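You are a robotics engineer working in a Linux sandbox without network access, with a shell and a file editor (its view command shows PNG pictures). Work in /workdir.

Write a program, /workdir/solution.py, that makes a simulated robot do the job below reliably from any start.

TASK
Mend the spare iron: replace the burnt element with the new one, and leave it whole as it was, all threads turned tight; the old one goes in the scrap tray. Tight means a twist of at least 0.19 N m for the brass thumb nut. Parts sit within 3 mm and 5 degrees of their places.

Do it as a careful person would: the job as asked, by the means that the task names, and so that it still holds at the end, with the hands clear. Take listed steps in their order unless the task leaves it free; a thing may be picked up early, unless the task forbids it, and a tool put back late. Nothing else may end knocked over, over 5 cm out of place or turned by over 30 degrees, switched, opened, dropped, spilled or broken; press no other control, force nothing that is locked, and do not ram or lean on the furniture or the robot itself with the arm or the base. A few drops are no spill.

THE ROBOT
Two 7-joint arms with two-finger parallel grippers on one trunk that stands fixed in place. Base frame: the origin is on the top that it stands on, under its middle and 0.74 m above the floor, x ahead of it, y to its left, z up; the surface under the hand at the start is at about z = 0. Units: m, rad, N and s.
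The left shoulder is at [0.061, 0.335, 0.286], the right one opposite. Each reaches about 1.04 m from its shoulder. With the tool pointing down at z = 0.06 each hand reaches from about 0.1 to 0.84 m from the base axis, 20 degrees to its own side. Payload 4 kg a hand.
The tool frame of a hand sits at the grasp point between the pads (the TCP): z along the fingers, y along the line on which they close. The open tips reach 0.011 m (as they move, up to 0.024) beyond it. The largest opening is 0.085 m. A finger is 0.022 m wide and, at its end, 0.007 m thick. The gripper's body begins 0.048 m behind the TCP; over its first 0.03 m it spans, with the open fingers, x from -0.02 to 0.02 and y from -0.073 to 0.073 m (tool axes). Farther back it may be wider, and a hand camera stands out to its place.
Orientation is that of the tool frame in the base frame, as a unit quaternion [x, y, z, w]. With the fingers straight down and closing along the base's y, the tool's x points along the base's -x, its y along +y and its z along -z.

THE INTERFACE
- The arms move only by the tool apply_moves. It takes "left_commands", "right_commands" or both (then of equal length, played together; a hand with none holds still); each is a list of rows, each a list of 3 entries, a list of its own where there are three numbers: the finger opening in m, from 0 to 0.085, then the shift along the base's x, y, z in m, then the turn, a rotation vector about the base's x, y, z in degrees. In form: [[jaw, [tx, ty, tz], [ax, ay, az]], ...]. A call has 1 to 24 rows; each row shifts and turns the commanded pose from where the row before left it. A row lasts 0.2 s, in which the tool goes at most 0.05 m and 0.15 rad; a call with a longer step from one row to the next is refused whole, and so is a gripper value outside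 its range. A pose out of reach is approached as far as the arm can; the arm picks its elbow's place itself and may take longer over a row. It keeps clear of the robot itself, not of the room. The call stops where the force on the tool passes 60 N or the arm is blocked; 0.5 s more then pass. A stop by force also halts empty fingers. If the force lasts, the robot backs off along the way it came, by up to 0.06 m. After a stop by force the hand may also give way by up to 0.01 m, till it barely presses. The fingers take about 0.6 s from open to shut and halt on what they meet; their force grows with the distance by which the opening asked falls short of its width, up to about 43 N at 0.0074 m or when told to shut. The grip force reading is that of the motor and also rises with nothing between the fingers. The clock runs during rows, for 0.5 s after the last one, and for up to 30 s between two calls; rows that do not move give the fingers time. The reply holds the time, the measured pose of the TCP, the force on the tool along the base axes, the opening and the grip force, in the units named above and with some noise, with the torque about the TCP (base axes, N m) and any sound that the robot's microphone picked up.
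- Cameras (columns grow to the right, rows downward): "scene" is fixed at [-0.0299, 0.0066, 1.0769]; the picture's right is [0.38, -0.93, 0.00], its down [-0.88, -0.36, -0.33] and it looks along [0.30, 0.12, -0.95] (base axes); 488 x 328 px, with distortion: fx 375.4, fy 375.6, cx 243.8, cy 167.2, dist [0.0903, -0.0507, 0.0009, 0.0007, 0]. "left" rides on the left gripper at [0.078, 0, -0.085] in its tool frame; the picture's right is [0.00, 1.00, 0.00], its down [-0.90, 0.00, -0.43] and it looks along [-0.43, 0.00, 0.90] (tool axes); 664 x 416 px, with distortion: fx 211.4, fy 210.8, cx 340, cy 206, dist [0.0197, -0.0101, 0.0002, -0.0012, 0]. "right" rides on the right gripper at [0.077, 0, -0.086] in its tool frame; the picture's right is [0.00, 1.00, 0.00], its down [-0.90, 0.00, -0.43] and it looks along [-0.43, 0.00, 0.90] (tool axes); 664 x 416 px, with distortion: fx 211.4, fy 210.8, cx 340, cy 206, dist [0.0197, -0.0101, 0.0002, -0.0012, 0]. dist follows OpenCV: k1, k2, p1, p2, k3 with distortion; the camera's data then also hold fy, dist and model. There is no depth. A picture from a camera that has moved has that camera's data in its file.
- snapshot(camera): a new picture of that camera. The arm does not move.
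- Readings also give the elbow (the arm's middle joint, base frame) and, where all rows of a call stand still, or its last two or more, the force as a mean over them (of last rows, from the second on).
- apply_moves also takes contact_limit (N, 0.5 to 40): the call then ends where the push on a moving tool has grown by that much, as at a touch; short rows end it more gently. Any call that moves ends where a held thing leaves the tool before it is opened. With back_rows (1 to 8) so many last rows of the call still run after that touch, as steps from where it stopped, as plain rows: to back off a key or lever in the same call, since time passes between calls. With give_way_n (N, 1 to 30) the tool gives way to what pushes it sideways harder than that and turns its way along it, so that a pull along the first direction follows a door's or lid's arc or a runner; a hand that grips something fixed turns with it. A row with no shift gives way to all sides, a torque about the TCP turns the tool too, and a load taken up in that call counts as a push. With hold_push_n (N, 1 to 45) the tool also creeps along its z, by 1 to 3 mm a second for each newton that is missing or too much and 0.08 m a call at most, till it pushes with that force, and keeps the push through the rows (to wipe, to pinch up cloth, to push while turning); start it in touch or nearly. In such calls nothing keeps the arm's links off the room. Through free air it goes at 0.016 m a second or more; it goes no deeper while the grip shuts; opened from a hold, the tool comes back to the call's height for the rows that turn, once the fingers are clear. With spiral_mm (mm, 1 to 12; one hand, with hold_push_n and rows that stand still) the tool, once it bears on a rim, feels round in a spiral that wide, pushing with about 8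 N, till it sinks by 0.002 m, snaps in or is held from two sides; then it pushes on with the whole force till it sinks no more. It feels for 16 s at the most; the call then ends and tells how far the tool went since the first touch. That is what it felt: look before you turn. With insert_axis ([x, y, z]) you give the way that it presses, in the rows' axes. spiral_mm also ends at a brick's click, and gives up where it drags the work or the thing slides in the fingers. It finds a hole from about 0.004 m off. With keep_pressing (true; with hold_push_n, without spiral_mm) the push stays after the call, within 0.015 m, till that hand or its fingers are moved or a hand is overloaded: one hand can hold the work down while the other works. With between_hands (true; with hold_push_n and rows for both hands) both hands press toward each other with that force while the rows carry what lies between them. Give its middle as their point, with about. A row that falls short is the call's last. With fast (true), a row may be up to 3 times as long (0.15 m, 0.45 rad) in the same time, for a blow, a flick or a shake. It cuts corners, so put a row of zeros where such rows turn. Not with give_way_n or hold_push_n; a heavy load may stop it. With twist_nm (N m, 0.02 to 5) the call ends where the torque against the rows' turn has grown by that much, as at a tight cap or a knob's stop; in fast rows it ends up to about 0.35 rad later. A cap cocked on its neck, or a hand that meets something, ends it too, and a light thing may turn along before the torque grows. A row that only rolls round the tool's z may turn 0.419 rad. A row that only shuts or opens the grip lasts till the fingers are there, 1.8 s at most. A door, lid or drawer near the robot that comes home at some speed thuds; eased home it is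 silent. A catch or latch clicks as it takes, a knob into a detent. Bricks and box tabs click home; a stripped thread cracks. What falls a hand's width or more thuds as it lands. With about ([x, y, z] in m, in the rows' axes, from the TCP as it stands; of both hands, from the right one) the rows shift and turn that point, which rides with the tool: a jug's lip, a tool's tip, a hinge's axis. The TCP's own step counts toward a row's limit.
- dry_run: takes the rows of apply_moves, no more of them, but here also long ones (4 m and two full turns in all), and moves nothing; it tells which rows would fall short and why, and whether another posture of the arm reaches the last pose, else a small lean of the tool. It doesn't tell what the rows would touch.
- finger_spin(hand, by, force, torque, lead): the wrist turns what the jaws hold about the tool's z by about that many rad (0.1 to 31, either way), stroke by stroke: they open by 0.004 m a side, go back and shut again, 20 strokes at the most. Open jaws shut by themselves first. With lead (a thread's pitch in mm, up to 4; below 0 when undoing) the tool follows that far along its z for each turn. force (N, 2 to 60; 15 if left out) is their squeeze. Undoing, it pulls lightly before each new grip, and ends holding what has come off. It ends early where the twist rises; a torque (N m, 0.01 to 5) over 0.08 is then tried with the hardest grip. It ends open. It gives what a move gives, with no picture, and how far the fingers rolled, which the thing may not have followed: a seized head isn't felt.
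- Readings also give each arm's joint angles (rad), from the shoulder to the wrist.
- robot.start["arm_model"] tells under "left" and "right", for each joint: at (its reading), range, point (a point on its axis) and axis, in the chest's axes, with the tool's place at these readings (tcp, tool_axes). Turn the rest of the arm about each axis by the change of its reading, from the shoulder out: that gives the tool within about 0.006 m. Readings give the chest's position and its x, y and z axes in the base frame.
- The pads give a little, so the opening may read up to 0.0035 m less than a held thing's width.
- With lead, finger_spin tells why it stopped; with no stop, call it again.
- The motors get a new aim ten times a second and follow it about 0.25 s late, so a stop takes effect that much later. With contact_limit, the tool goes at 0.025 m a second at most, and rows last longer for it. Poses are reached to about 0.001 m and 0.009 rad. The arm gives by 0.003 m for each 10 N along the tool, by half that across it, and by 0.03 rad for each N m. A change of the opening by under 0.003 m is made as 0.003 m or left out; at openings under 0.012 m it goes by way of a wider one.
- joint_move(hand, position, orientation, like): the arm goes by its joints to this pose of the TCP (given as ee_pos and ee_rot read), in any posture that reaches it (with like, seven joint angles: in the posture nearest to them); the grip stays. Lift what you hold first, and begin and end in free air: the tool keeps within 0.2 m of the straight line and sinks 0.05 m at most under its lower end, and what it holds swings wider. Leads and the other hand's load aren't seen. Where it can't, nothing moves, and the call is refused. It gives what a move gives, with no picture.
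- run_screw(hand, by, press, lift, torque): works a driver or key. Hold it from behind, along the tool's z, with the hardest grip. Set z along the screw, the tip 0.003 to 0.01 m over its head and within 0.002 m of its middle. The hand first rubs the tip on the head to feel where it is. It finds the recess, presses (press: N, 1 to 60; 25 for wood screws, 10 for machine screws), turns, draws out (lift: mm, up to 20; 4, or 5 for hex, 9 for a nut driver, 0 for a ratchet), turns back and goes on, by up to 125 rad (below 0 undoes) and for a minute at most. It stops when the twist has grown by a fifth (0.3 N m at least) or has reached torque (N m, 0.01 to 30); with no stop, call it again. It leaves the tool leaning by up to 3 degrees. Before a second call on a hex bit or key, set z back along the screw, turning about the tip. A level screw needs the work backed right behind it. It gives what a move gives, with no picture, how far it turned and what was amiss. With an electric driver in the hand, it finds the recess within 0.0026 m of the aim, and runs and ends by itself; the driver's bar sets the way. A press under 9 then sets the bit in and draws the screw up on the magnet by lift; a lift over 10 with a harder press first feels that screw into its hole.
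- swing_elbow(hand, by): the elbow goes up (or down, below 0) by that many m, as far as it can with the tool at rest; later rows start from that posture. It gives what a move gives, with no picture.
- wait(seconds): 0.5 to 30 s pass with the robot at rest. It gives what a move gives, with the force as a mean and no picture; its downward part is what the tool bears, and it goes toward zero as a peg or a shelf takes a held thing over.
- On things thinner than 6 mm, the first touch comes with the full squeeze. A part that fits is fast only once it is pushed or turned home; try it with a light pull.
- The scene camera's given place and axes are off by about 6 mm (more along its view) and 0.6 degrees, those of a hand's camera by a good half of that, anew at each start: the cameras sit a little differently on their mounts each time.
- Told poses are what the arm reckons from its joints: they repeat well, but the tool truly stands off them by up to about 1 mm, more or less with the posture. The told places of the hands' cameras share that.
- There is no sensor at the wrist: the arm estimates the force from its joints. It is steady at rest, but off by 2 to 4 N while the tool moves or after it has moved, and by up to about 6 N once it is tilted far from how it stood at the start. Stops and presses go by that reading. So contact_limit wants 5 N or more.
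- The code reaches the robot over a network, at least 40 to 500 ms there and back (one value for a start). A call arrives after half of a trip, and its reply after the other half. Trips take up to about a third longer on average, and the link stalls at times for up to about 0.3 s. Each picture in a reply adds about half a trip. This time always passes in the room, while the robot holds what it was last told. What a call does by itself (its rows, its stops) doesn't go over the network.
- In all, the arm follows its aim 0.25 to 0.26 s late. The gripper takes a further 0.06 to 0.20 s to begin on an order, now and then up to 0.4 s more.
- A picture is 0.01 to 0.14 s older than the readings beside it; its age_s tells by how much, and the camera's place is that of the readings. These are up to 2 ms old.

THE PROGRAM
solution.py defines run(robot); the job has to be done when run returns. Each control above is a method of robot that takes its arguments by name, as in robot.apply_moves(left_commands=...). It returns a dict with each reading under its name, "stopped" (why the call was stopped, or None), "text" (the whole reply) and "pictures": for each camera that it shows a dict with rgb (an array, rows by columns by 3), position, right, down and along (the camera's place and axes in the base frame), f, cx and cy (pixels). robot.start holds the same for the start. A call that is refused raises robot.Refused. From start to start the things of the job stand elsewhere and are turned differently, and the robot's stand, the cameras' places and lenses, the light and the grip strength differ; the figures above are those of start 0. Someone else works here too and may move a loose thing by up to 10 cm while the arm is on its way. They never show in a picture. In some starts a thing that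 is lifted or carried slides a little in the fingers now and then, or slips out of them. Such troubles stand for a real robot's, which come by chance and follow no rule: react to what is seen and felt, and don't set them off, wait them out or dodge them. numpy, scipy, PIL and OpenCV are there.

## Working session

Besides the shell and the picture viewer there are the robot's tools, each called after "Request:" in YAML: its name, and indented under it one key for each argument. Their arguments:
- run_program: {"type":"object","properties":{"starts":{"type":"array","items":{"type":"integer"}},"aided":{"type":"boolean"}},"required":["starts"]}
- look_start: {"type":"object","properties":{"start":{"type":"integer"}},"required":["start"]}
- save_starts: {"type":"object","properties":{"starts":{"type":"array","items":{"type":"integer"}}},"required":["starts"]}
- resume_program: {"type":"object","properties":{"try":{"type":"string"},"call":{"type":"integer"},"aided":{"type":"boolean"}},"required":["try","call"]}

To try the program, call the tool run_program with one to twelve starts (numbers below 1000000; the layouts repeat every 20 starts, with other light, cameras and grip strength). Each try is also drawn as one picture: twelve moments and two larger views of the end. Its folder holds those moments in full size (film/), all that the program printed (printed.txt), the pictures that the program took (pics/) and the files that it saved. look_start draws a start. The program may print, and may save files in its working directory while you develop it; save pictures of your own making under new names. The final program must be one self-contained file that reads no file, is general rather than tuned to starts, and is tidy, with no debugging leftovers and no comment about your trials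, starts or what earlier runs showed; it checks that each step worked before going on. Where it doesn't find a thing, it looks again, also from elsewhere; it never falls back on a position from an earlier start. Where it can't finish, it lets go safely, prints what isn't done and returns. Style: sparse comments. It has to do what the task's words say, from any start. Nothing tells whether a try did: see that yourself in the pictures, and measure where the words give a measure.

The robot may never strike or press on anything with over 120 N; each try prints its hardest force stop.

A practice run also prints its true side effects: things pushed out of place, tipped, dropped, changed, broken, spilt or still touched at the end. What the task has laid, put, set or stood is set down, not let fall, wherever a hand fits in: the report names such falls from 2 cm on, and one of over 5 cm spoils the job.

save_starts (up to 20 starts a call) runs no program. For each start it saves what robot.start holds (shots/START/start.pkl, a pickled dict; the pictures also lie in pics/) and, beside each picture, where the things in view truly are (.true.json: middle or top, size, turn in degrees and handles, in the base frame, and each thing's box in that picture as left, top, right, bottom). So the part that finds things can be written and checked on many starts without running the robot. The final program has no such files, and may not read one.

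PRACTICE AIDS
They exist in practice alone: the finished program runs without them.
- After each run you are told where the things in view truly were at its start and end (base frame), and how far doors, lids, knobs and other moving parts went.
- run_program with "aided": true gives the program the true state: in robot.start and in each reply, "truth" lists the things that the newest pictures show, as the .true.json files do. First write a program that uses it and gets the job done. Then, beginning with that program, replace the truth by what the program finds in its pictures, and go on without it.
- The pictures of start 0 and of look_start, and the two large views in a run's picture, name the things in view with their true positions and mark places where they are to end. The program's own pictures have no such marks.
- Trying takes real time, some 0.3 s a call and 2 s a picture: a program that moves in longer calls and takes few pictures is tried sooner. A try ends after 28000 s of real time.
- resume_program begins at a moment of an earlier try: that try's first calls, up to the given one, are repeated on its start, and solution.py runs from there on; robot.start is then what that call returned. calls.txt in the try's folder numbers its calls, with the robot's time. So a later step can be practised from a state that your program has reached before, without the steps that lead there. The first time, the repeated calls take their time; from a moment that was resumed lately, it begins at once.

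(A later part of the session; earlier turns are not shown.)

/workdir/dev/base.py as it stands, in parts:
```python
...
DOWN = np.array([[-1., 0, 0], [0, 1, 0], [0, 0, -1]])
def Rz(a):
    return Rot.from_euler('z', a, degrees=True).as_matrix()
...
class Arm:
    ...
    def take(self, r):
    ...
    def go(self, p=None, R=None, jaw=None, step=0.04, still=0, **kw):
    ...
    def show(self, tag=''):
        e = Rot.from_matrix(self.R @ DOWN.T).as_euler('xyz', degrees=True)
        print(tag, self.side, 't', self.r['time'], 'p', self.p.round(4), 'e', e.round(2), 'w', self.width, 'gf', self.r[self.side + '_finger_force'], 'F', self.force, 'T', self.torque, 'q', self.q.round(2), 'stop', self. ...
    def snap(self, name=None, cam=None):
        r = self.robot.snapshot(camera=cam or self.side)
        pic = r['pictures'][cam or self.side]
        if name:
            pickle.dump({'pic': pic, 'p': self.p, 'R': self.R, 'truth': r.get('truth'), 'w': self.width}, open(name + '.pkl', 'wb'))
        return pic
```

```bash
cd /workdir; cat > dev/tools.py <<'EOF'
import numpy as np, cv2, pickle
def project(pic, P):
    P = np.asarray(P, float)
    d = P - pic['position']
    z = d @ pic['along']
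    x, y = d @ pic['right'] / z, d @ pic['down'] / z
    k1, k2, p1, p2, k3 = pic['dist']
    r2 = x * x + y * y
    k = 1 + r2 * (k1 + r2 * (k2 + r2 * k3))
    u = pic['f'] * (x * k + 2 * p1 * x * y + p2 * (r2 + 2 * x * x)) + pic['cx']
    v = pic['fy'] * (y * k + p1 * (r2 + 2 * y * y) + 2 * p2 * x * y) + pic['cy']
    bad = (z < 1e-3) | (r2 > 4.5)
    return np.stack([np.where(bad, -1e4, u), np.where(bad, -1e4, v)], -1)
def rect(pic, o, ex, ey, w, h, res):
    a = (np.arange(int(w / res)) + .5) * res - w / 2
    b = (np.arange(int(h / res)) + .5) * res - h / 2
    P = np.array(o) + a[None, :, None] * np.array(ex) + b[:, None, None] * np.array(ey)
    uv = project(pic, P).astype(np.float32)
    return cv2.remap(pic['rgb'], uv[..., 0], uv[..., 1], cv2.INTER_CUBIC)
def load(f): return pickle.load(open(f, 'rb'))
def save(f, im): cv2.imwrite(f, np.ascontiguousarray(im[:, :, ::-1]) if im.ndim == 3 else im)
def up(im, k): return cv2.resize(im, None, fx=k, fy=k, interpolation=cv2.INTER_CUBIC)
EOF
python3 -c "
import sys; sys.path.insert(0,'dev')
from tools import *
ims=[]
n=np.array([0.18,0,0.265]);n/=np.linalg.norm(n)
for i in range(7):
    d=load(f'runs/002_start0/leaf{i}.pkl')
    ims.append(rect(d['pic'],[0.615,0.121,0.133],[0,-1,0],-n,0.46,0.36,0.0003))
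    save(f'v/leaf{i}.png',ims[-1])
save('v/leafraw.png',np.vstack([np.hstack([load(f'runs/002_start0/leaf{i}.pkl')['pic']['rgb'][::-1,::-1] for i in r]) for r in [(1,2),(3,4),(5,6)]]))
"
```

```text
(no output)
```

View /workdir/v/leafraw.png

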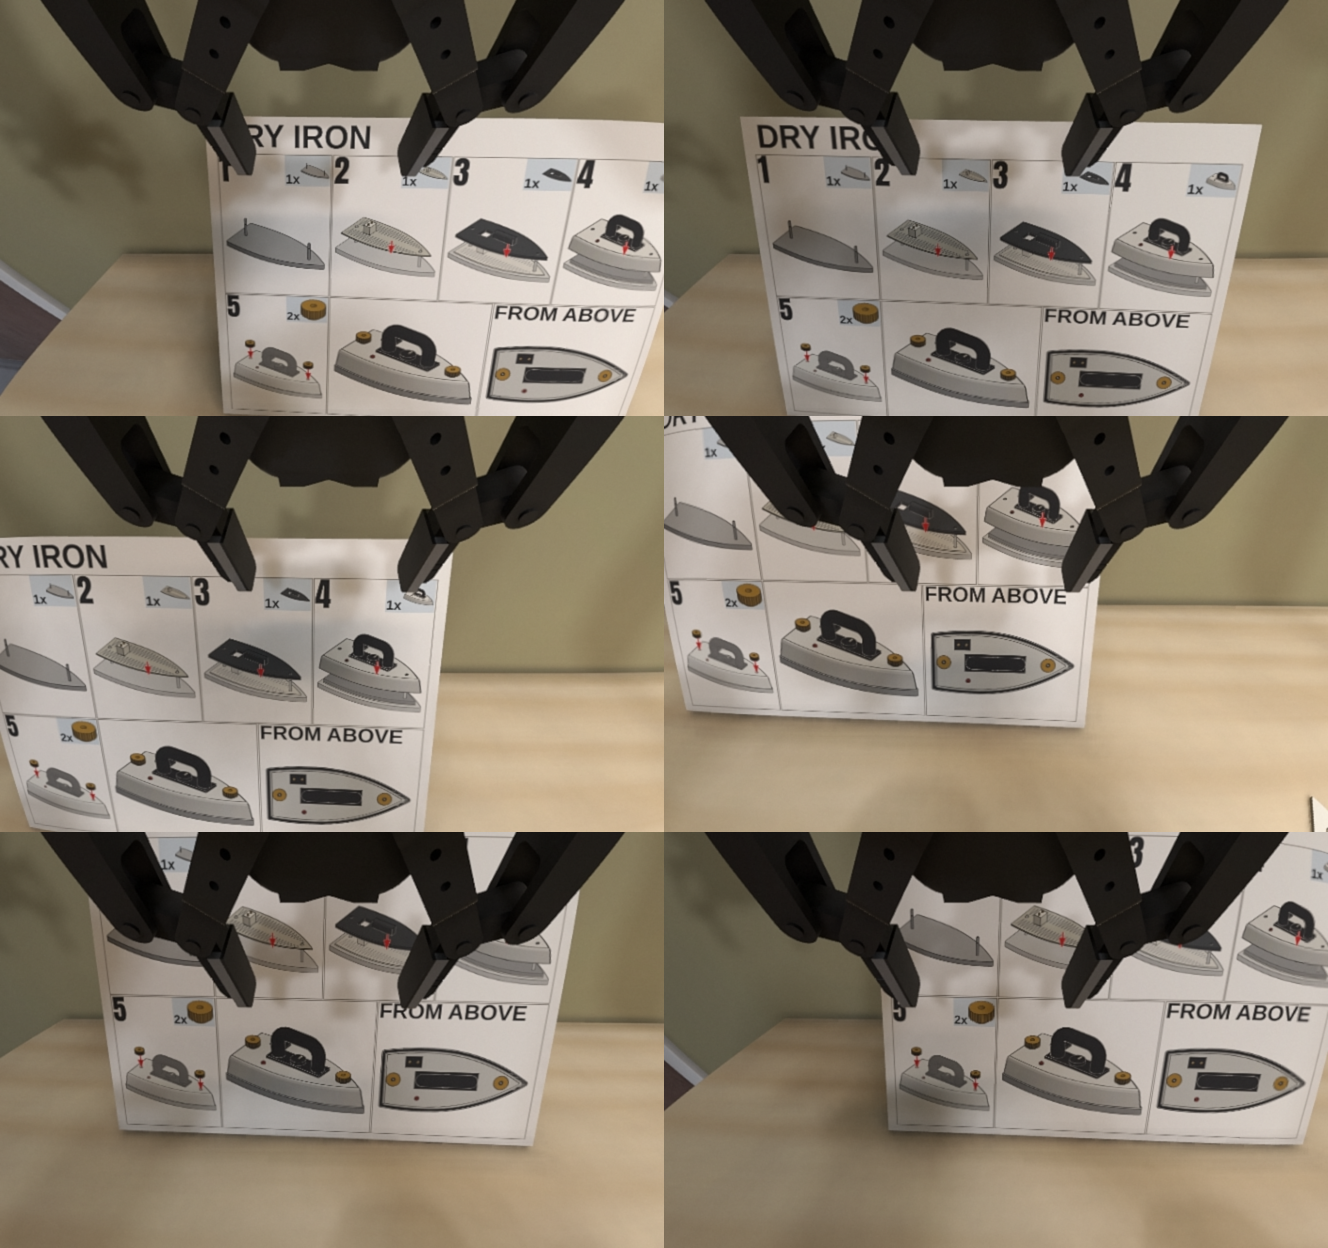

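```bash
cd /workdir; python3 -c "
import sys; sys.path.insert(0,'dev')
from tools import *
g=lambda n:load(f'runs/002_start0/{n}.pkl')['pic']['rgb'][::-1,::-1]
save('v/a.png',np.vstack([np.hstack([g(i) for i in r]) for r in [('iron0','iron1'),('iron2','el0')]]+[np.hstack([g('el1'),up(g('leaf2')[200:304,200:366+0],4)])]))
save('v/b.png',up(g('leaf1')[190:310,220:560],4))
"
```

```text
(no output)
```

View /workdir/v/a.png

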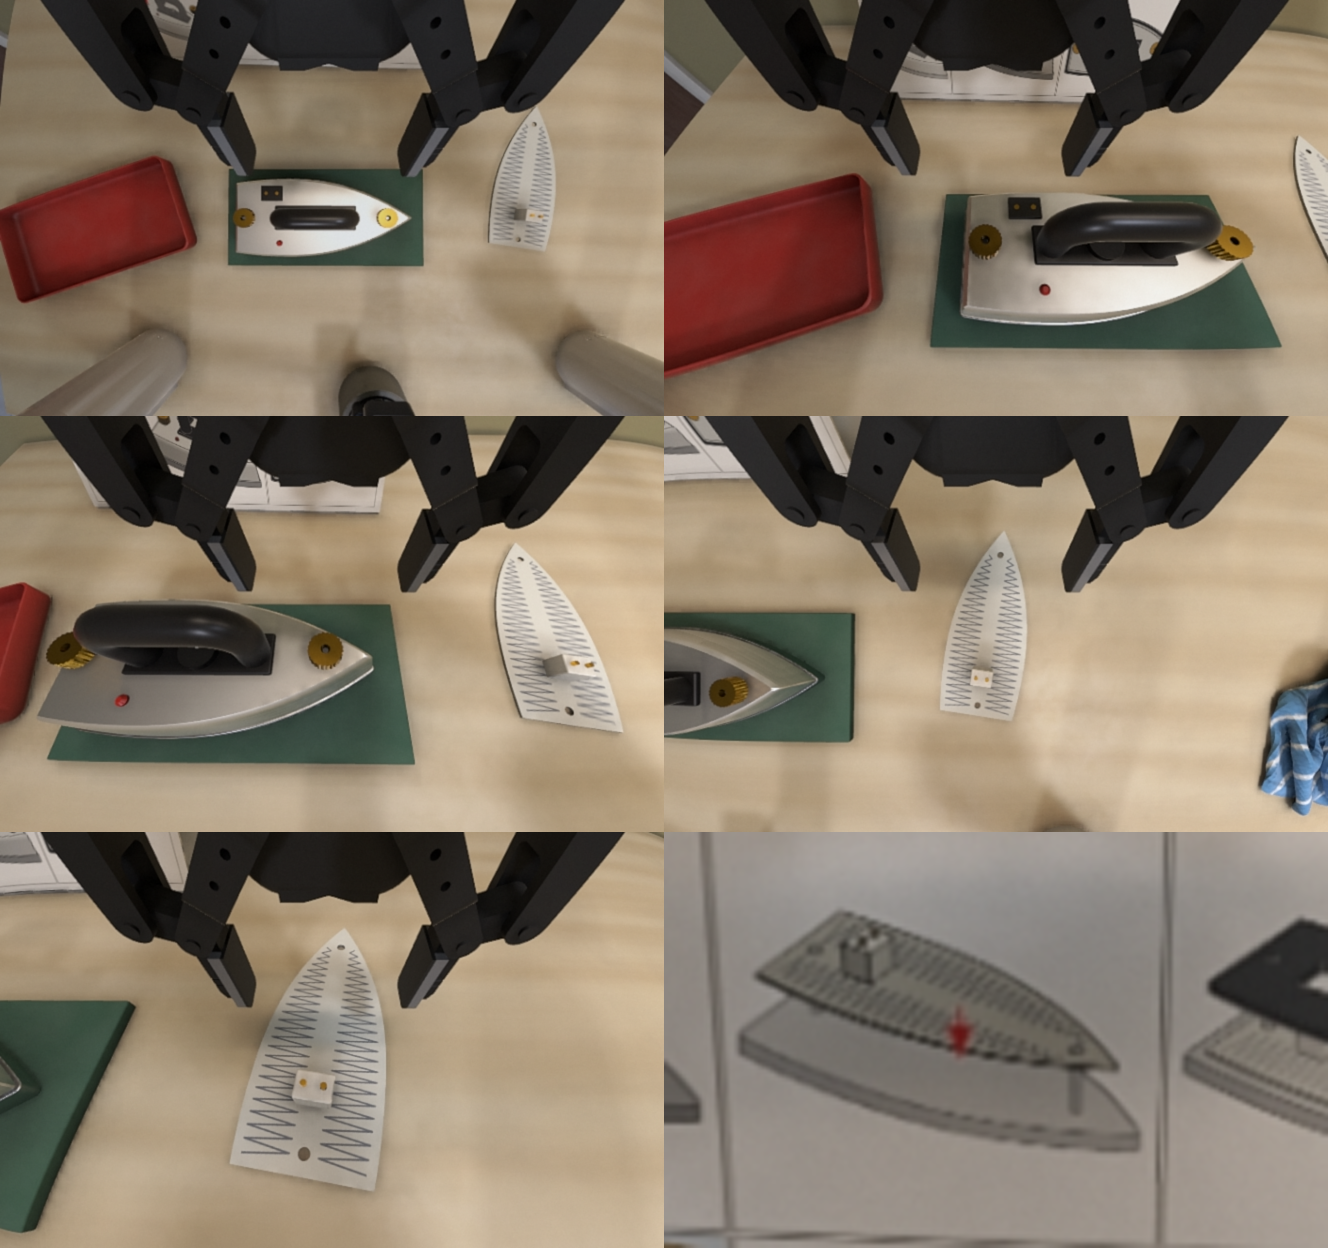

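View /workdir/v/b.png

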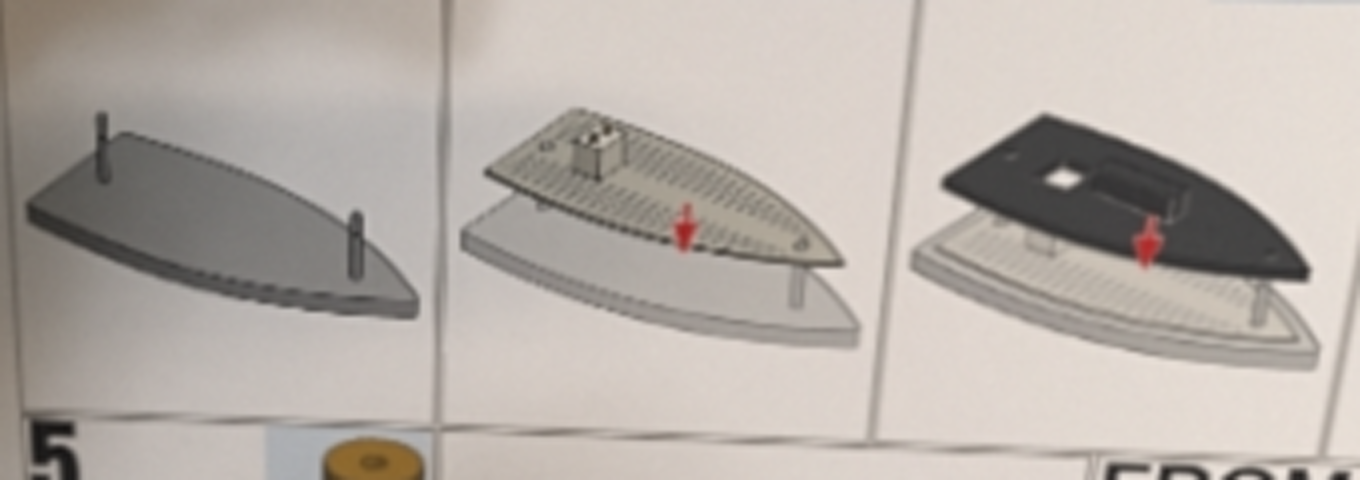

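```bash
cd /workdir; cat >> dev/base.py <<'EOF'
    def fine(self, p, R, n=3):
        for _ in range(n):
            self.go(p, R, still=1)
            if np.linalg.norm(self.p - p) < 0.0004: break
    def spin(self, **kw):
        r = self.take(self.robot.finger_spin(hand=self.side, **kw))
        self.jaw = min(0.085, self.width)
        print({k: v for k, v in r.items() if not k.startswith(('left_', 'right_', 'chest', 'text', 'truth', 'pictures'))})
        return r

def truth(r, *names):
    for t in r.get('truth', []):
        if 'centre' in t and (not names or any(n in t['name'] for n in names)): print('   T', t['name'], t['centre'], t['size'], t['yaw'], t['tilt'], t['foot_top_z'])

def look_pose(cam, target, yaw):
    """tool pose with the camera at cam looking at target"""
    al = np.array(target, float) - cam; al /= np.linalg.norm(al)
    ri = Rz(yaw) @ np.array([0, 1., 0]); ri -= al * (ri @ al); ri /= np.linalg.norm(ri)
    C = np.stack([ri, np.cross(al, ri), al], 1)
    T = np.array([[0, 1, 0], [-0.9023, 0, -0.4312], [-0.4312, 0, 0.9023]]).T
    R = C @ T.T
    return np.array(cam) - R @ np.array([0.078, 0, -0.085]), R
EOF
cat > dev/e2.py <<'EOF'
def run(robot):
    L, R = Arm(robot, 'left'), Arm(robot, 'right')
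    Q = Rz(-90) @ DOWN
    # side views of the iron
    p, O = look_pose([0.44, 0.07, 0.17], [0.25, 0.07, 0.07], -180)
    R.go([0.35, -0.2, 0.3], Q); R.show()
    L.go([0.35, 0.2, 0.3], Q); L.show()
    L.go([0.33, 0.1, 0.25], Rz(-180) @ DOWN); L.show(); L.snap('top180')
    L.go([0.36, 0.07, 0.13], Rz(-180) @ DOWN); L.show(); L.snap('side0')
    L.go([0.39, 0.07, 0.06], Rz(-180) @ DOWN); L.show(); L.snap('side1')
    L.go([0.39, 0.07, 0.25], Rz(-180) @ DOWN)
    L.go([0.39, 0.25, 0.25], Rz(-130) @ DOWN)
    L.go([0.37, 0.21, 0.10], Rz(-120) @ DOWN); L.show()
    Q = Rz(-45) @ DOWN
    R.go([0.28, -0.008, 0.15], Q, jaw=0.04); R.show(); R.snap('n0')
    R.fine(np.array([0.28, -0.008, 0.12]), Q)
    R.go([0.28, -0.008, 0.083], Q, contact_limit=8); R.show(); R.snap('n1'); L.snap('n1L')
    r = R.spin(by=-1.5, force=20, lead=-1); R.show(); print(r['text']); R.snap('n2'); truth(robot.snapshot(camera='left'), 'nut')
    r = R.spin(by=-6, force=20, lead=-1); R.show(); R.snap('n3'); truth(robot.snapshot(camera='left'), 'nut')
EOF
cat dev/base.py dev/e2.py > solution.py
```

```text
(no output)
```

Request:
run_program:
  starts: [0]
  aided: true

```text
start 0: the program ran to its end; ended at 79 s after 25 calls; force stops 0; side effects: none; picture: runs/003_start0/film.png
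truly, at the start (base frame, m): new element middle [0.344, -0.241, 0.012], turned -9.0 degrees; iron cover middle [0.28, 0.072, 0.072], turned -90.0 degrees; brass thumb nut middle [0.28, 0.173, 0.064], turned -90.0 degrees; brass thumb nut middle [0.28, -0.008, 0.064], turned -90.0 degrees; scrap tray top [0.261, 0.416, 0.004], turned -71.0 degrees; iron leaflet middle [0.615, 0.121, 0.133], turned -92.0 degrees; scrap tray middle [0.261, 0.416, 0.014], turned -71.0 degrees; rubber service mat middle [0.28, 0.07, 0.005], turned -90.0 degrees; soleplate middle [0.28, 0.072, 0.038], turned -90.0 degrees
truly, at the end (base frame, m): new element middle [0.344, -0.241, 0.012], turned -9.0 degrees; iron cover middle [0.321, 0.062, 0.072], turned -71.0 degrees; brass thumb nut middle [0.287, 0.158, 0.063], turned -71.0 degrees; brass thumb nut middle [0.346, -0.013, 0.064], turned 65.0 degrees; scrap tray top [0.261, 0.416, 0.004], turned -71.0 degrees; rubber service mat middle [0.28, 0.07, 0.004], turned -90.0 degrees; soleplate middle [0.32, 0.062, 0.038], turned -71.0 degrees; scrap tray middle [0.261, 0.416, 0.014], turned -71.0 degrees; iron leaflet middle [0.615, 0.121, 0.133], turned -92.0 degrees
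5 -0.14  1.93  0.08  0.76 -0.79] stop None
 left t 12.6 p [0.3903 0.0708 0.0602] e [ 1.1000e-01 -3.4000e-01 -1.7989e+02] w 0.0853 gf 0.0 F [ 0.8 -0.2  0.2] T [ 0.   -0.06  0.09] q [ 0.58  0.62 -0.11  1.92  0.1   0.61 -0.76] stop None
 left t 18.3 p [0.3701 0.2101 0.099 ] e [  -0.34    0.33 -120.  ] w 0.0853 gf 0.1 F [ 0.  -0.7 -0.4] T [0.17 0.   0.04] q [ 0.44  0.4   0.09  2.17 -0.05  0.58 -1.36] stop None
 right t 21.1 p [ 0.281  -0.0087  0.1513] e [ -0.49  -0.32 -44.77] w 0.0405 gf 0.0 F [-0.7  0.4  0.1] T [ 0.07  0.02 -0.14] q [ 0.67  0.43 -0.4   1.91  0.22  0.85  1.17] stop None
 right t 27.6 p [ 0.2794 -0.0088  0.0821] e [-5.100e-01  4.000e-02 -4.492e+01] w 0.0405 gf 0.0 F [ 0.4 -0.4  1.7] T [ 0.05  0.07 -0.12] q [ 0.74  0.56 -0.32  2.    0.28  0.64  1.12] stop None
{'stopped': None, 'time': 35.8, 'fingers rolled': -1.501, 'strokes': 2}
 right t 35.8 p [ 0.2799 -0.0075  0.0828] e [-0.43  0.16 40.6 ] w 0.036 gf 0.0 F [1.9 0.4 0.4] T [0.05 0.17 0.02] q [ 0.41  0.7  -0.84  1.98  0.74  0.8   2.17] stop None
time: 35.8
left_ee_pos: [0.37, 0.2101, 0.1]
left_ee_rot: [0.866, 0.499, 0.001, -0.003]
left_wrist_force: [0.4, -0.2, 0.2]
left_mean force: [0.37, -0.21, 0.17]
left_ft_torque: [0.08, 0.07, -0.02]
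left_grip_width: 0.0853
left_finger_force: 0.1
left_joint angles: [0.442, 0.396, 0.093, 2.173, -0.056, 0.578, -1.356]
left_elbow: [0.2102, 0.2649, 0.6739]
right_ee_pos: [0.2799, -0.0075, 0.0828]
right_ee_rot: [-0.347, 0.938, -0.004, 0.0]
right_wrist_force: [1.9, 0.4, 0.4]
right_mean force: [1.42, 0.84, 0.01]
right_ft_torque: [0.05, 0.17, 0.02]
right_grip_width: 0.036
right_finger_force: 0.0
right_joint angles: [0.408, 0.703, -0.838, 1.981, 0.74, 0.803, 2.169]
right_elbow: [0.3091, -0.2299, 0.6099]
chest position: [0.0001, -0.0001, 0.2857]
chest axes: [[1.0, 0.0, 0.0], [0.0, 1.0, 0.0], [0.0, 0.0, 1.0]]
fingers rolled: -1.501
strokes: 2
   T brass thumb nut [0.28, 0.173, 0.064] [0.025, 0.025, 0.014] -90.0 0 [0.057, 0.071]
   T brass thumb nut [0.28, -0.008, 0.064] [0.025, 0.025, 0.014] -4.0 0 [0.057, 0.071]
{'stopped': 'the grip shut on nothing', 'time': 77.9, 'fingers rolled': -0.873, 'strokes': 1}
 right t 77.9 p [ 0.279  -0.0085  0.0809] e [ -0.24  -0.4  -89.84] w 0.0 gf 35.0 F [-0.2 -0.6  0.8] T [0.09 0.15 0.1 ] q [ 0.74  0.56 -0.32  2.    0.28  0.64  0.33] stop the grip shut on nothing
   T brass thumb nut [0.287, 0.158, 0.063] [0.025, 0.025, 0.014] -71.0 0 [0.056, 0.07]
   T brass thumb nut [0.346, -0.013, 0.064] [0.025, 0.025, 0.014] 65.0 0 [0.057, 0.071]
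```

View /workdir/runs/003_start0/film.png

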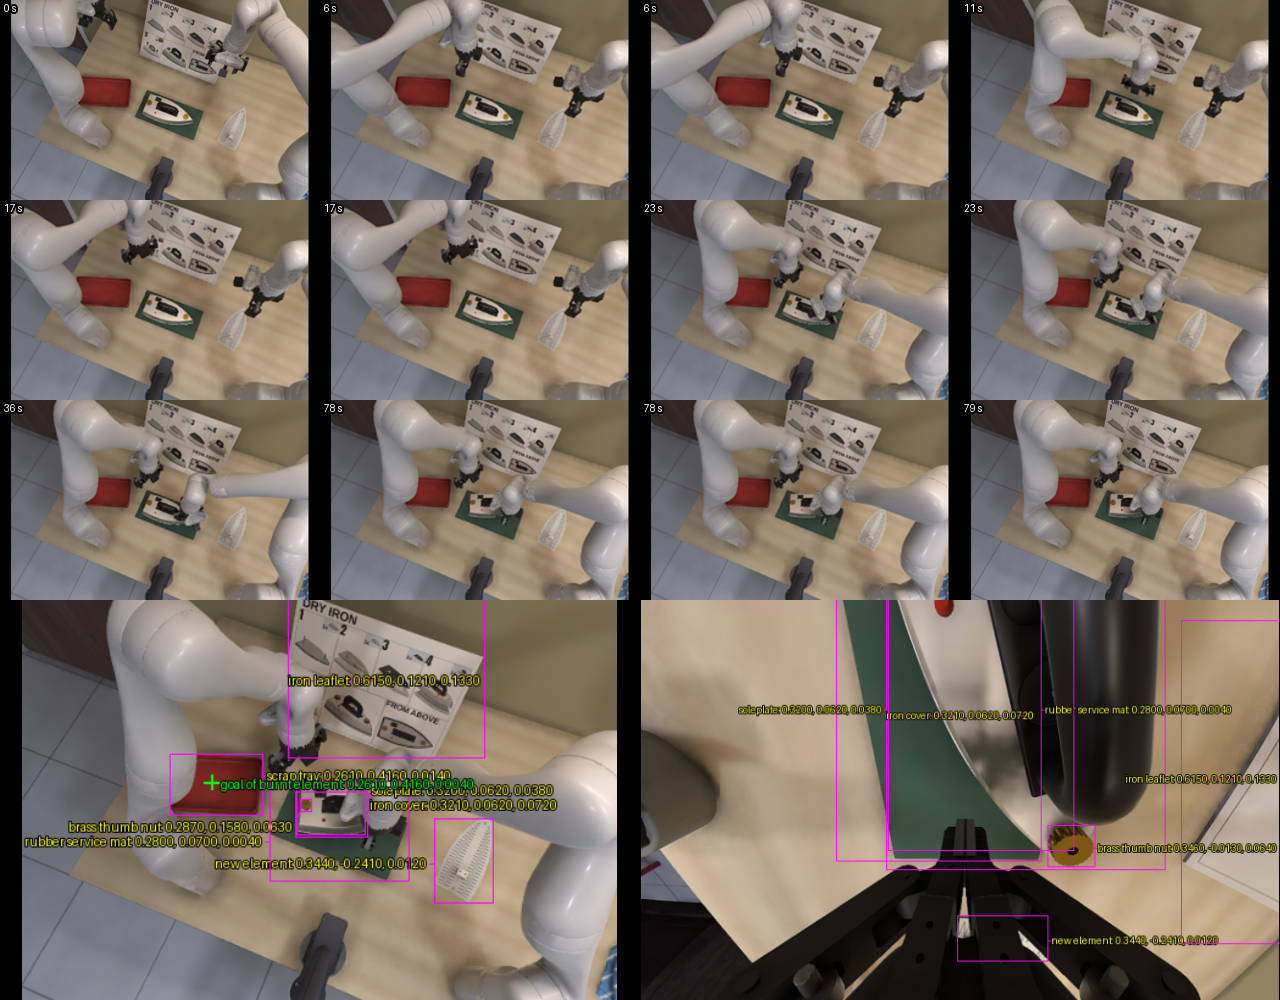

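```bash
cd /workdir; cat runs/003_start0/calls.txt; head -8 runs/003_start0/printed.txt; python3 -c "
import sys; sys.path.insert(0,'dev')
from tools import *
g=lambda n:load(f'runs/003_start0/{n}.pkl')['pic']['rgb'][::-1,::-1]
save('v/a.png',np.vstack([np.hstack([g(i) for i in r]) for r in [('side0','side1'),('n1','n1L'),('n2','n3')]]))
"
```

```text
1 3.0 s apply_moves
2 6.2 s apply_moves
3 9.3 s apply_moves
4 9.4 s snapshot
5 11.2 s apply_moves
6 11.4 s snapshot
7 12.6 s apply_moves
8 12.8 s snapshot
9 14.7 s apply_moves
10 16.8 s apply_moves
11 18.3 s apply_moves
12 21.1 s apply_moves
13 21.3 s snapshot
14 23.3 s apply_moves
15 24.4 s apply_moves
16 25.4 s apply_moves
17 27.6 s apply_moves
18 27.8 s snapshot
19 28.1 s snapshot
20 35.8 s finger_spin
21 36.0 s snapshot
22 36.3 s snapshot
23 77.9 s finger_spin
24 78.1 s snapshot
25 78.4 s snapshot
 right t 3.0 p [ 0.3495 -0.2002  0.2999] e [  0.32   0.16 -90.32] w 0.0853 gf 0.1 F [0.1 1.9 1.4] T [-0.2   0.09 -0.11] q [ 0.28  0.04 -0.14  1.84  0.    1.25  1.14] stop None
 left t 6.2 p [0.3493 0.1998 0.2995] e [  0.16   0.   -90.  ] w 0.0853 gf 0.0 F [1.4 0.5 0. ] T [-0.06  0.16  0.02] q [ 0.51  0.04  0.09  1.85 -0.    1.25 -1.99] stop None
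 left t 9.3 p [0.3303 0.1005 0.2499] e [-3.4000e-01  1.1000e-01  1.7977e+02] w 0.0853 gf 0.0 F [0.3 1.1 1.3] T [-0.12  0.07 -0.05] q [ 0.58  0.18 -0.15  1.85  0.04  1.11 -0.74] stop None
 left t 11.2 p [0.3601 0.07   0.13  ] e [   0.23   -0.   -179.89] w 0.0853 gf 0.1 F [ 0.1  0.4 -0.6] T [-0.1  -0.12  0.11] q [ 0.61  0.45 -0.14  1.93  0.08  0.76 -0.79] stop None
 left t 12.6 p [0.3903 0.0708 0.0602] e [ 1.1000e-01 -3.4000e-01 -1.7989e+02] w 0.0853 gf 0.0 F [ 0.8 -0.2  0.2] T [ 0.   -0.06  0.09] q [ 0.58  0.62 -0.11  1.92  0.1   0.61 -0.76] stop None
 left t 18.3 p [0.3701 0.2101 0.099 ] e [  -0.34    0.33 -120.  ] w 0.0853 gf 0.1 F [ 0.  -0.7 -0.4] T [0.17 0.   0.04] q [ 0.44  0.4   0.09  2.17 -0.05  0.58 -1.36] stop None
 right t 21.1 p [ 0.281  -0.0087  0.1513] e [ -0.49  -0.32 -44.77] w 0.0405 gf 0.0 F [-0.7  0.4  0.1] T [ 0.07  0.02 -0.14] q [ 0.67  0.43 -0.4   1.91  0.22  0.85  1.17] stop None
 right t 27.6 p [ 0.2794 -0.0088  0.0821] e [-5.100e-01  4.000e-02 -4.492e+01] w 0.0405 gf 0.0 F [ 0.4 -0.4  1.7] T [ 0.05  0.07 -0.12] q [ 0.74  0.56 -0.32  2.    0.28  0.64  1.12] stop None
```

View /workdir/v/a.png

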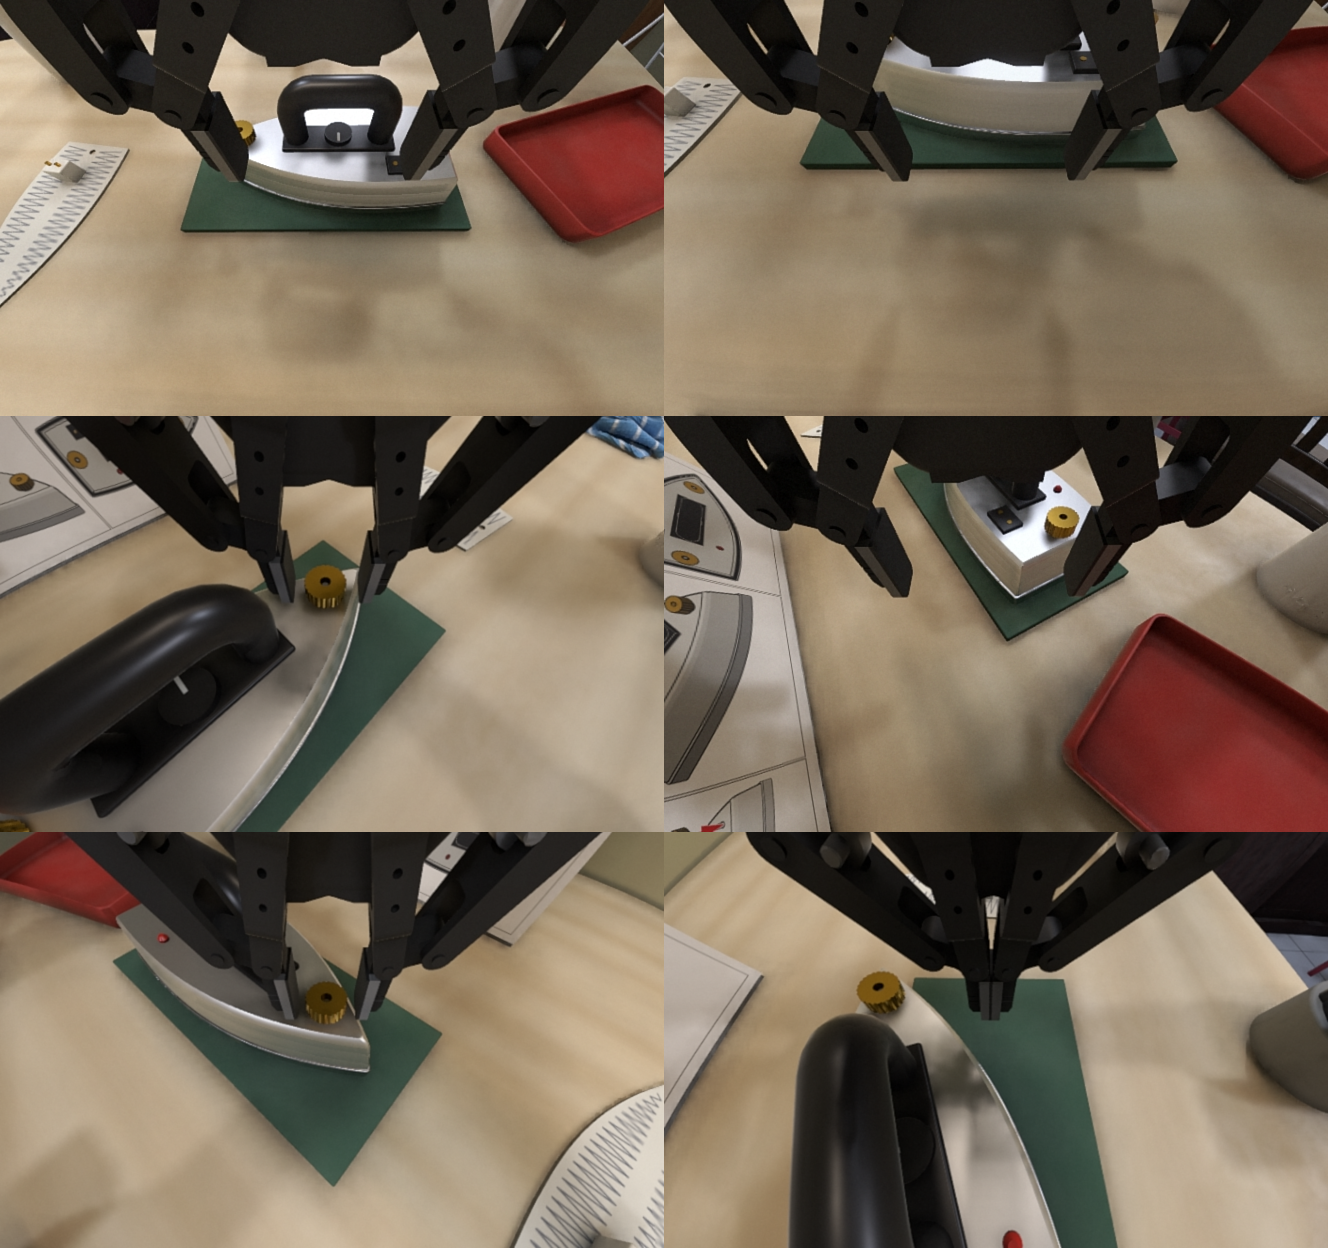

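```bash
cd /workdir; cat >> dev/tools.py <<'EOF'
def grid(im, w, h, res, oa=0, ob=0, sa=1, sb=1, step=0.01, col=(0,255,255)):
    """ticks; the picture's columns run along sa*a, rows along sb*b, centre (oa, ob)"""
    im = im.copy(); ov = im.copy()
    H, W = im.shape[:2]
    for k in range(int(np.ceil((oa - w / 2) / step)), int((oa + w / 2) / step) + 1):
        u = int(round((sa * (k * step - oa) + w / 2) / res - .5))
        cv2.line(ov, (u, 0), (u, H), col, 1); cv2.putText(im, '%d' % round(k * step * 1000), (u + 1, 12), 0, 0.38, (255, 255, 0), 1); cv2.putText(ov, '%d' % round(k * step * 1000), (u + 1, 12), 0, 0.38, (255, 255, 0), 1)
    for k in range(int(np.ceil((ob - h / 2) / step)), int((ob + h / 2) / step) + 1):
        v = int(round((sb * (k * step - ob) + h / 2) / res - .5))
        cv2.line(ov, (0, v), (W, v), col, 1); cv2.putText(im, '%d' % round(k * step * 1000), (1, v - 1), 0, 0.38, (255, 255, 0), 1); cv2.putText(ov, '%d' % round(k * step * 1000), (1, v - 1), 0, 0.38, (255, 255, 0), 1)
    return cv2.addWeighted(im, 0.75, ov, 0.25, 0)
EOF
python3 -c "
import sys; sys.path.insert(0,'dev')
from tools import *
d=load('runs/003_start0/side0.pkl')
a=grid(rect(d['pic'],[0.28,0.072,0.09],[0,1,0],[0,0,-1],0.27,0.1,0.0002),0.27,0.1,0.0002,0.072,0.09,1,-1)
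d=load('runs/003_start0/top180.pkl')
b=grid(rect(d['pic'],[0.28,0.072,0.057],[0,1,0],[1,0,0],0.27,0.14,0.0002),0.27,0.14,0.0002,0.072,0.28,1,1)
save('v/a.png',np.vstack([a,b]))
"
```

```text
(no output)
```

View /workdir/v/a.png

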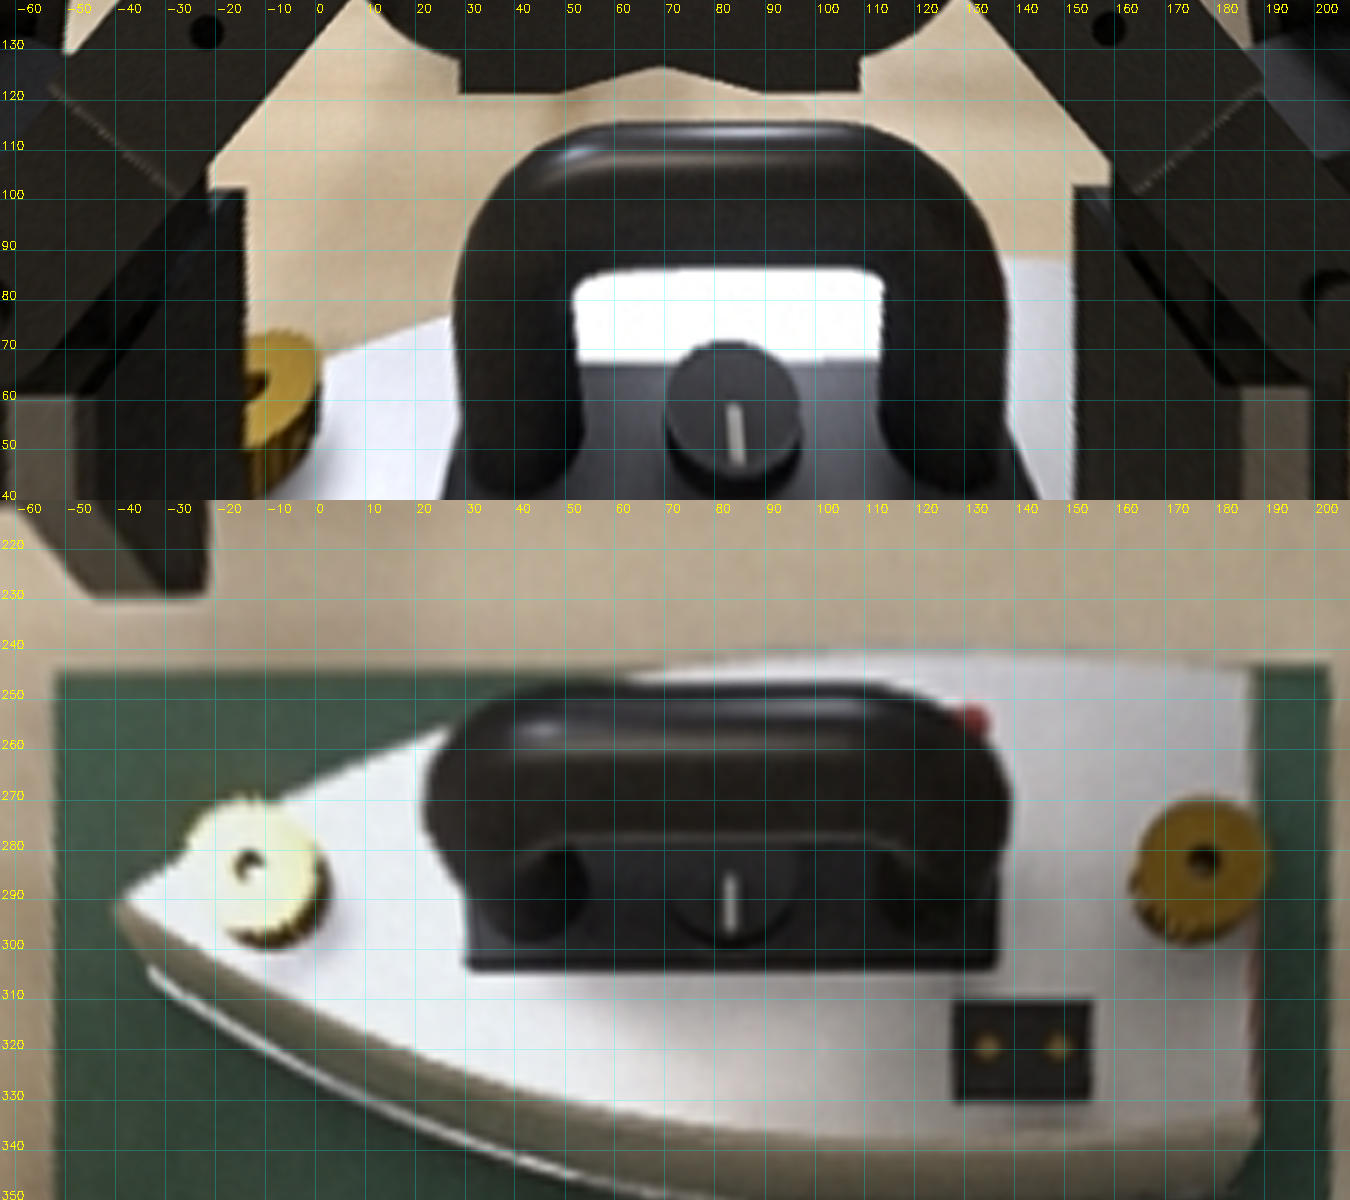

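```bash
cd /workdir; cat > dev/e2.py <<'EOF'
def run(robot):
    L, R = Arm(robot, 'left'), Arm(robot, 'right')
    Q = Rz(-135) @ DOWN
    R.go([0.28, -0.008, 0.2], Q, jaw=0.04); R.show()
    R.fine(np.array([0.28, -0.008, 0.12]), Q)
    R.go([0.28, -0.008, 0.083], Q, contact_limit=8); R.show(); R.snap('n1')
    for k in range(8):
        r = R.spin(by=-3.0 if k < 2 else -6.0, force=20, lead=-1); R.show(); R.snap('n%d' % (k + 2)); truth(robot.snapshot(camera='right'), 'nut', 'sole')
        if r['stopped'] or R.width < 0.027: print(r['text']); break
        R.go(R.p, Q); R.show()
EOF
cat dev/base.py dev/e2.py > solution.py
```

```text
(no output)
```

Request:
run_program:
  starts: [0]
  aided: true

```text
start 0: the program ran to its end; ended at 88 s after 17 calls; force stops 0; side effects: none; picture: runs/004_start0/film.png
truly, at the start (base frame, m): new element middle [0.344, -0.241, 0.012], turned -9.0 degrees; iron cover middle [0.28, 0.072, 0.072], turned -90.0 degrees; brass thumb nut middle [0.28, 0.173, 0.064], turned -90.0 degrees; brass thumb nut middle [0.28, -0.008, 0.064], turned -90.0 degrees; scrap tray top [0.261, 0.416, 0.004], turned -71.0 degrees; iron leaflet middle [0.615, 0.121, 0.133], turned -92.0 degrees; scrap tray middle [0.261, 0.416, 0.014], turned -71.0 degrees; rubber service mat middle [0.28, 0.07, 0.005], turned -90.0 degrees; soleplate middle [0.28, 0.072, 0.038], turned -90.0 degrees
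truly, at the end (base frame, m): new element middle [0.344, -0.241, 0.012], turned -9.0 degrees; iron cover middle [0.32, 0.062, 0.072], turned -71.0 degrees; brass thumb nut middle [0.286, 0.158, 0.063], turned -70.0 degrees; brass thumb nut middle [0.345, -0.013, 0.065], turned 143.0 degrees; scrap tray top [0.261, 0.416, 0.004], turned -71.0 degrees; rubber service mat middle [0.28, 0.07, 0.004], turned -90.0 degrees; soleplate middle [0.319, 0.062, 0.038], turned -71.0 degrees; scrap tray middle [0.261, 0.416, 0.014], turned -71.0 degrees; iron leaflet middle [0.615, 0.121, 0.133], turned -92.0 degrees
4] -90.0 0 [0.057, 0.071]
   T brass thumb nut [0.28, -0.008, 0.064] [0.025, 0.025, 0.014] 81.0 0 [0.057, 0.071]
   T soleplate [0.28, 0.072, 0.038] [0.247, 0.115, 0.058] -90.0 0 [0.009, 0.067]
 right t 27.4 p [ 0.2798 -0.0081  0.0832] e [-1.5000e-01 -6.0000e-02 -1.3523e+02] w 0.036 gf 0.0 F [-0.7  1.3 -1.1] T [-0.24 -0.13 -0.1 ] q [ 0.94  0.52 -0.04  2.01  0.03  0.61 -0.21] stop None
{'stopped': None, 'time': 39.2, 'fingers rolled': -3.002, 'strokes': 2}
 right t 39.2 p [ 0.2799 -0.0076  0.0836] e [-0.54 -0.18 36.83] w 0.0377 gf 0.0 F [-0.2  0.   0.5] T [ 0.03 -0.01 -0.11] q [ 0.39  0.71 -0.87  1.99  0.77  0.81  2.07] stop None
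   T brass thumb nut [0.28, 0.173, 0.064] [0.025, 0.025, 0.014] -90.0 0 [0.057, 0.071]
   T brass thumb nut [0.28, -0.008, 0.065] [0.025, 0.025, 0.014] -106.0 0 [0.058, 0.072]
   T soleplate [0.28, 0.072, 0.038] [0.247, 0.115, 0.058] -90.0 0 [0.009, 0.067]
 right t 44.9 p [ 0.28   -0.0078  0.0839] e [-4.1000e-01 -8.0000e-02 -1.3482e+02] w 0.0377 gf 0.1 F [0.2 0.  0. ] T [ 0.06  0.04 -0.1 ] q [ 0.9   0.52 -0.08  2.    0.06  0.61 -0.24] stop None
{'stopped': 'the grip shut on nothing', 'time': 87.6, 'fingers rolled': -4.014, 'strokes': 2}
 right t 87.6 p [ 0.2809 -0.0076  0.084 ] e [  0.55  -0.43 -85.38] w 0.0 gf 32.9 F [1.3 1.9 0.9] T [-0.26  0.29  0.  ] q [ 0.72  0.56 -0.36  2.    0.33  0.65  0.35] stop the grip shut on nothing
   T brass thumb nut [0.286, 0.158, 0.063] [0.025, 0.025, 0.014] -70.0 0 [0.056, 0.07]
   T brass thumb nut [0.345, -0.013, 0.065] [0.025, 0.025, 0.014] 143.0 0 [0.058, 0.072]
   T soleplate [0.319, 0.062, 0.038] [0.247, 0.115, 0.058] -71.0 0 [0.009, 0.067]
time: 87.6
left_ee_pos: [0.4446, 0.4425, 0.3009]
left_ee_rot: [0.0, 1.0, 0.0, 0.001]
left_wrist_force: [-0.1, 0.2, 0.3]
left_mean force: [-0.11, 0.12, 0.25]
left_ft_torque: [-0.02, 0.0, -0.01]
left_grip_width: 0.0853
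left_finger_force: 0.0
left_joint angles: [0.124, 0.244, 0.531, 1.625, -0.127, 1.306, -2.716]
left_elbow: [0.1649, 0.3229, 0.6929]
right_ee_pos: [0.2809, -0.0076, 0.084]
right_ee_rot: [0.678, 0.735, 0.001, 0.006]
right_wrist_force: [1.3, 1.9, 0.9]
right_mean force: [1.32, 1.95, 0.85]
right_ft_torque: [-0.26, 0.29, 0.0]
right_grip_width: 0.0
right_finger_force: 32.9
right_joint angles: [0.717, 0.559, -0.36, 1.995, 0.333, 0.646, 0.354]
right_elbow: [0.2299, -0.1891, 0.644]
chest position: [0.0001, -0.0001, 0.2857]
chest axes: [[1.0, 0.0, 0.0], [0.0, 1.0, 0.0], [0.0, 0.0, 1.0]]
fingers rolled: -4.014
strokes: 2
stopped: the grip shut on nothing
```

```bash
cd /workdir; cat runs/004_start0/printed.txt
```

```text
 right t 4.0 p [ 0.2785 -0.0074  0.1998] e [ 6.0000e-02 -1.5000e-01 -1.3533e+02] w 0.0405 gf 0.1 F [ 1.4 -0.4  1.5] T [ 0.25  0.27 -0.07] q [ 0.96  0.32 -0.01  1.85  0.01  0.98 -0.2 ] stop None
 right t 9.7 p [ 0.2803 -0.0087  0.082 ] e [ 1.0000e-01 -6.6000e-01 -1.3508e+02] w 0.0405 gf 0.0 F [0.5 0.9 2.4] T [-0.03  0.08  0.08] q [ 0.97  0.53  0.01  2.   -0.01  0.62 -0.17] stop None
{'stopped': None, 'time': 21.7, 'fingers rolled': -3.002, 'strokes': 2}
 right t 21.7 p [ 0.2794 -0.0079  0.0833] e [-0.25  0.33 36.62] w 0.036 gf 0.0 F [-2.3  0.7  0.7] T [-0.2  -0.26  0.06] q [ 0.41  0.7  -0.84  1.98  0.73  0.8   2.11] stop None
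   T brass thumb nut [0.28, 0.173, 0.064] [0.025, 0.025, 0.014] -90.0 0 [0.057, 0.071]
   T brass thumb nut [0.28, -0.008, 0.064] [0.025, 0.025, 0.014] 81.0 0 [0.057, 0.071]
   T soleplate [0.28, 0.072, 0.038] [0.247, 0.115, 0.058] -90.0 0 [0.009, 0.067]
 right t 27.4 p [ 0.2798 -0.0081  0.0832] e [-1.5000e-01 -6.0000e-02 -1.3523e+02] w 0.036 gf 0.0 F [-0.7  1.3 -1.1] T [-0.24 -0.13 -0.1 ] q [ 0.94  0.52 -0.04  2.01  0.03  0.61 -0.21] stop None
{'stopped': None, 'time': 39.2, 'fingers rolled': -3.002, 'strokes': 2}
 right t 39.2 p [ 0.2799 -0.0076  0.0836] e [-0.54 -0.18 36.83] w 0.0377 gf 0.0 F [-0.2  0.   0.5] T [ 0.03 -0.01 -0.11] q [ 0.39  0.71 -0.87  1.99  0.77  0.81  2.07] stop None
   T brass thumb nut [0.28, 0.173, 0.064] [0.025, 0.025, 0.014] -90.0 0 [0.057, 0.071]
   T brass thumb nut [0.28, -0.008, 0.065] [0.025, 0.025, 0.014] -106.0 0 [0.058, 0.072]
   T soleplate [0.28, 0.072, 0.038] [0.247, 0.115, 0.058] -90.0 0 [0.009, 0.067]
 right t 44.9 p [ 0.28   -0.0078  0.0839] e [-4.1000e-01 -8.0000e-02 -1.3482e+02] w 0.0377 gf 0.1 F [0.2 0.  0. ] T [ 0.06  0.04 -0.1 ] q [ 0.9   0.52 -0.08  2.    0.06  0.61 -0.24] stop None
{'stopped': 'the grip shut on nothing', 'time': 87.6, 'fingers rolled': -4.014, 'strokes': 2}
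 right t 87.6 p [ 0.2809 -0.0076  0.084 ] e [  0.55  -0.43 -85.38] w 0.0 gf 32.9 F [1.3 1.9 0.9] T [-0.26  0.29  0.  ] q [ 0.72  0.56 -0.36  2.    0.33  0.65  0.35] stop the grip shut on nothing
   T brass thumb nut [0.286, 0.158, 0.063] [0.025, 0.025, 0.014] -70.0 0 [0.056, 0.07]
   T brass thumb nut [0.345, -0.013, 0.065] [0.025, 0.025, 0.014] 143.0 0 [0.058, 0.072]
   T soleplate [0.319, 0.062, 0.038] [0.247, 0.115, 0.058] -71.0 0 [0.009, 0.067]
time: 87.6
left_ee_pos: [0.4446, 0.4425, 0.3009]
left_ee_rot: [0.0, 1.0, 0.0, 0.001]
left_wrist_force: [-0.1, 0.2, 0.3]
left_mean force: [-0.11, 0.12, 0.25]
left_ft_torque: [-0.02, 0.0, -0.01]
left_grip_width: 0.0853
left_finger_force: 0.0
left_joint angles: [0.124, 0.244, 0.531, 1.625, -0.127, 1.306, -2.716]
left_elbow: [0.1649, 0.3229, 0.6929]
right_ee_pos: [0.2809, -0.0076, 0.084]
right_ee_rot: [0.678, 0.735, 0.001, 0.006]
right_wrist_force: [1.3, 1.9, 0.9]
right_mean force: [1.32, 1.95, 0.85]
right_ft_torque: [-0.26, 0.29, 0.0]
right_grip_width: 0.0
right_finger_force: 32.9
right_joint angles: [0.717, 0.559, -0.36, 1.995, 0.333, 0.646, 0.354]
right_elbow: [0.2299, -0.1891, 0.644]
chest position: [0.0001, -0.0001, 0.2857]
chest axes: [[1.0, 0.0, 0.0], [0.0, 1.0, 0.0], [0.0, 0.0, 1.0]]
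fingers rolled: -4.014
strokes: 2
stopped: the grip shut on nothing
```

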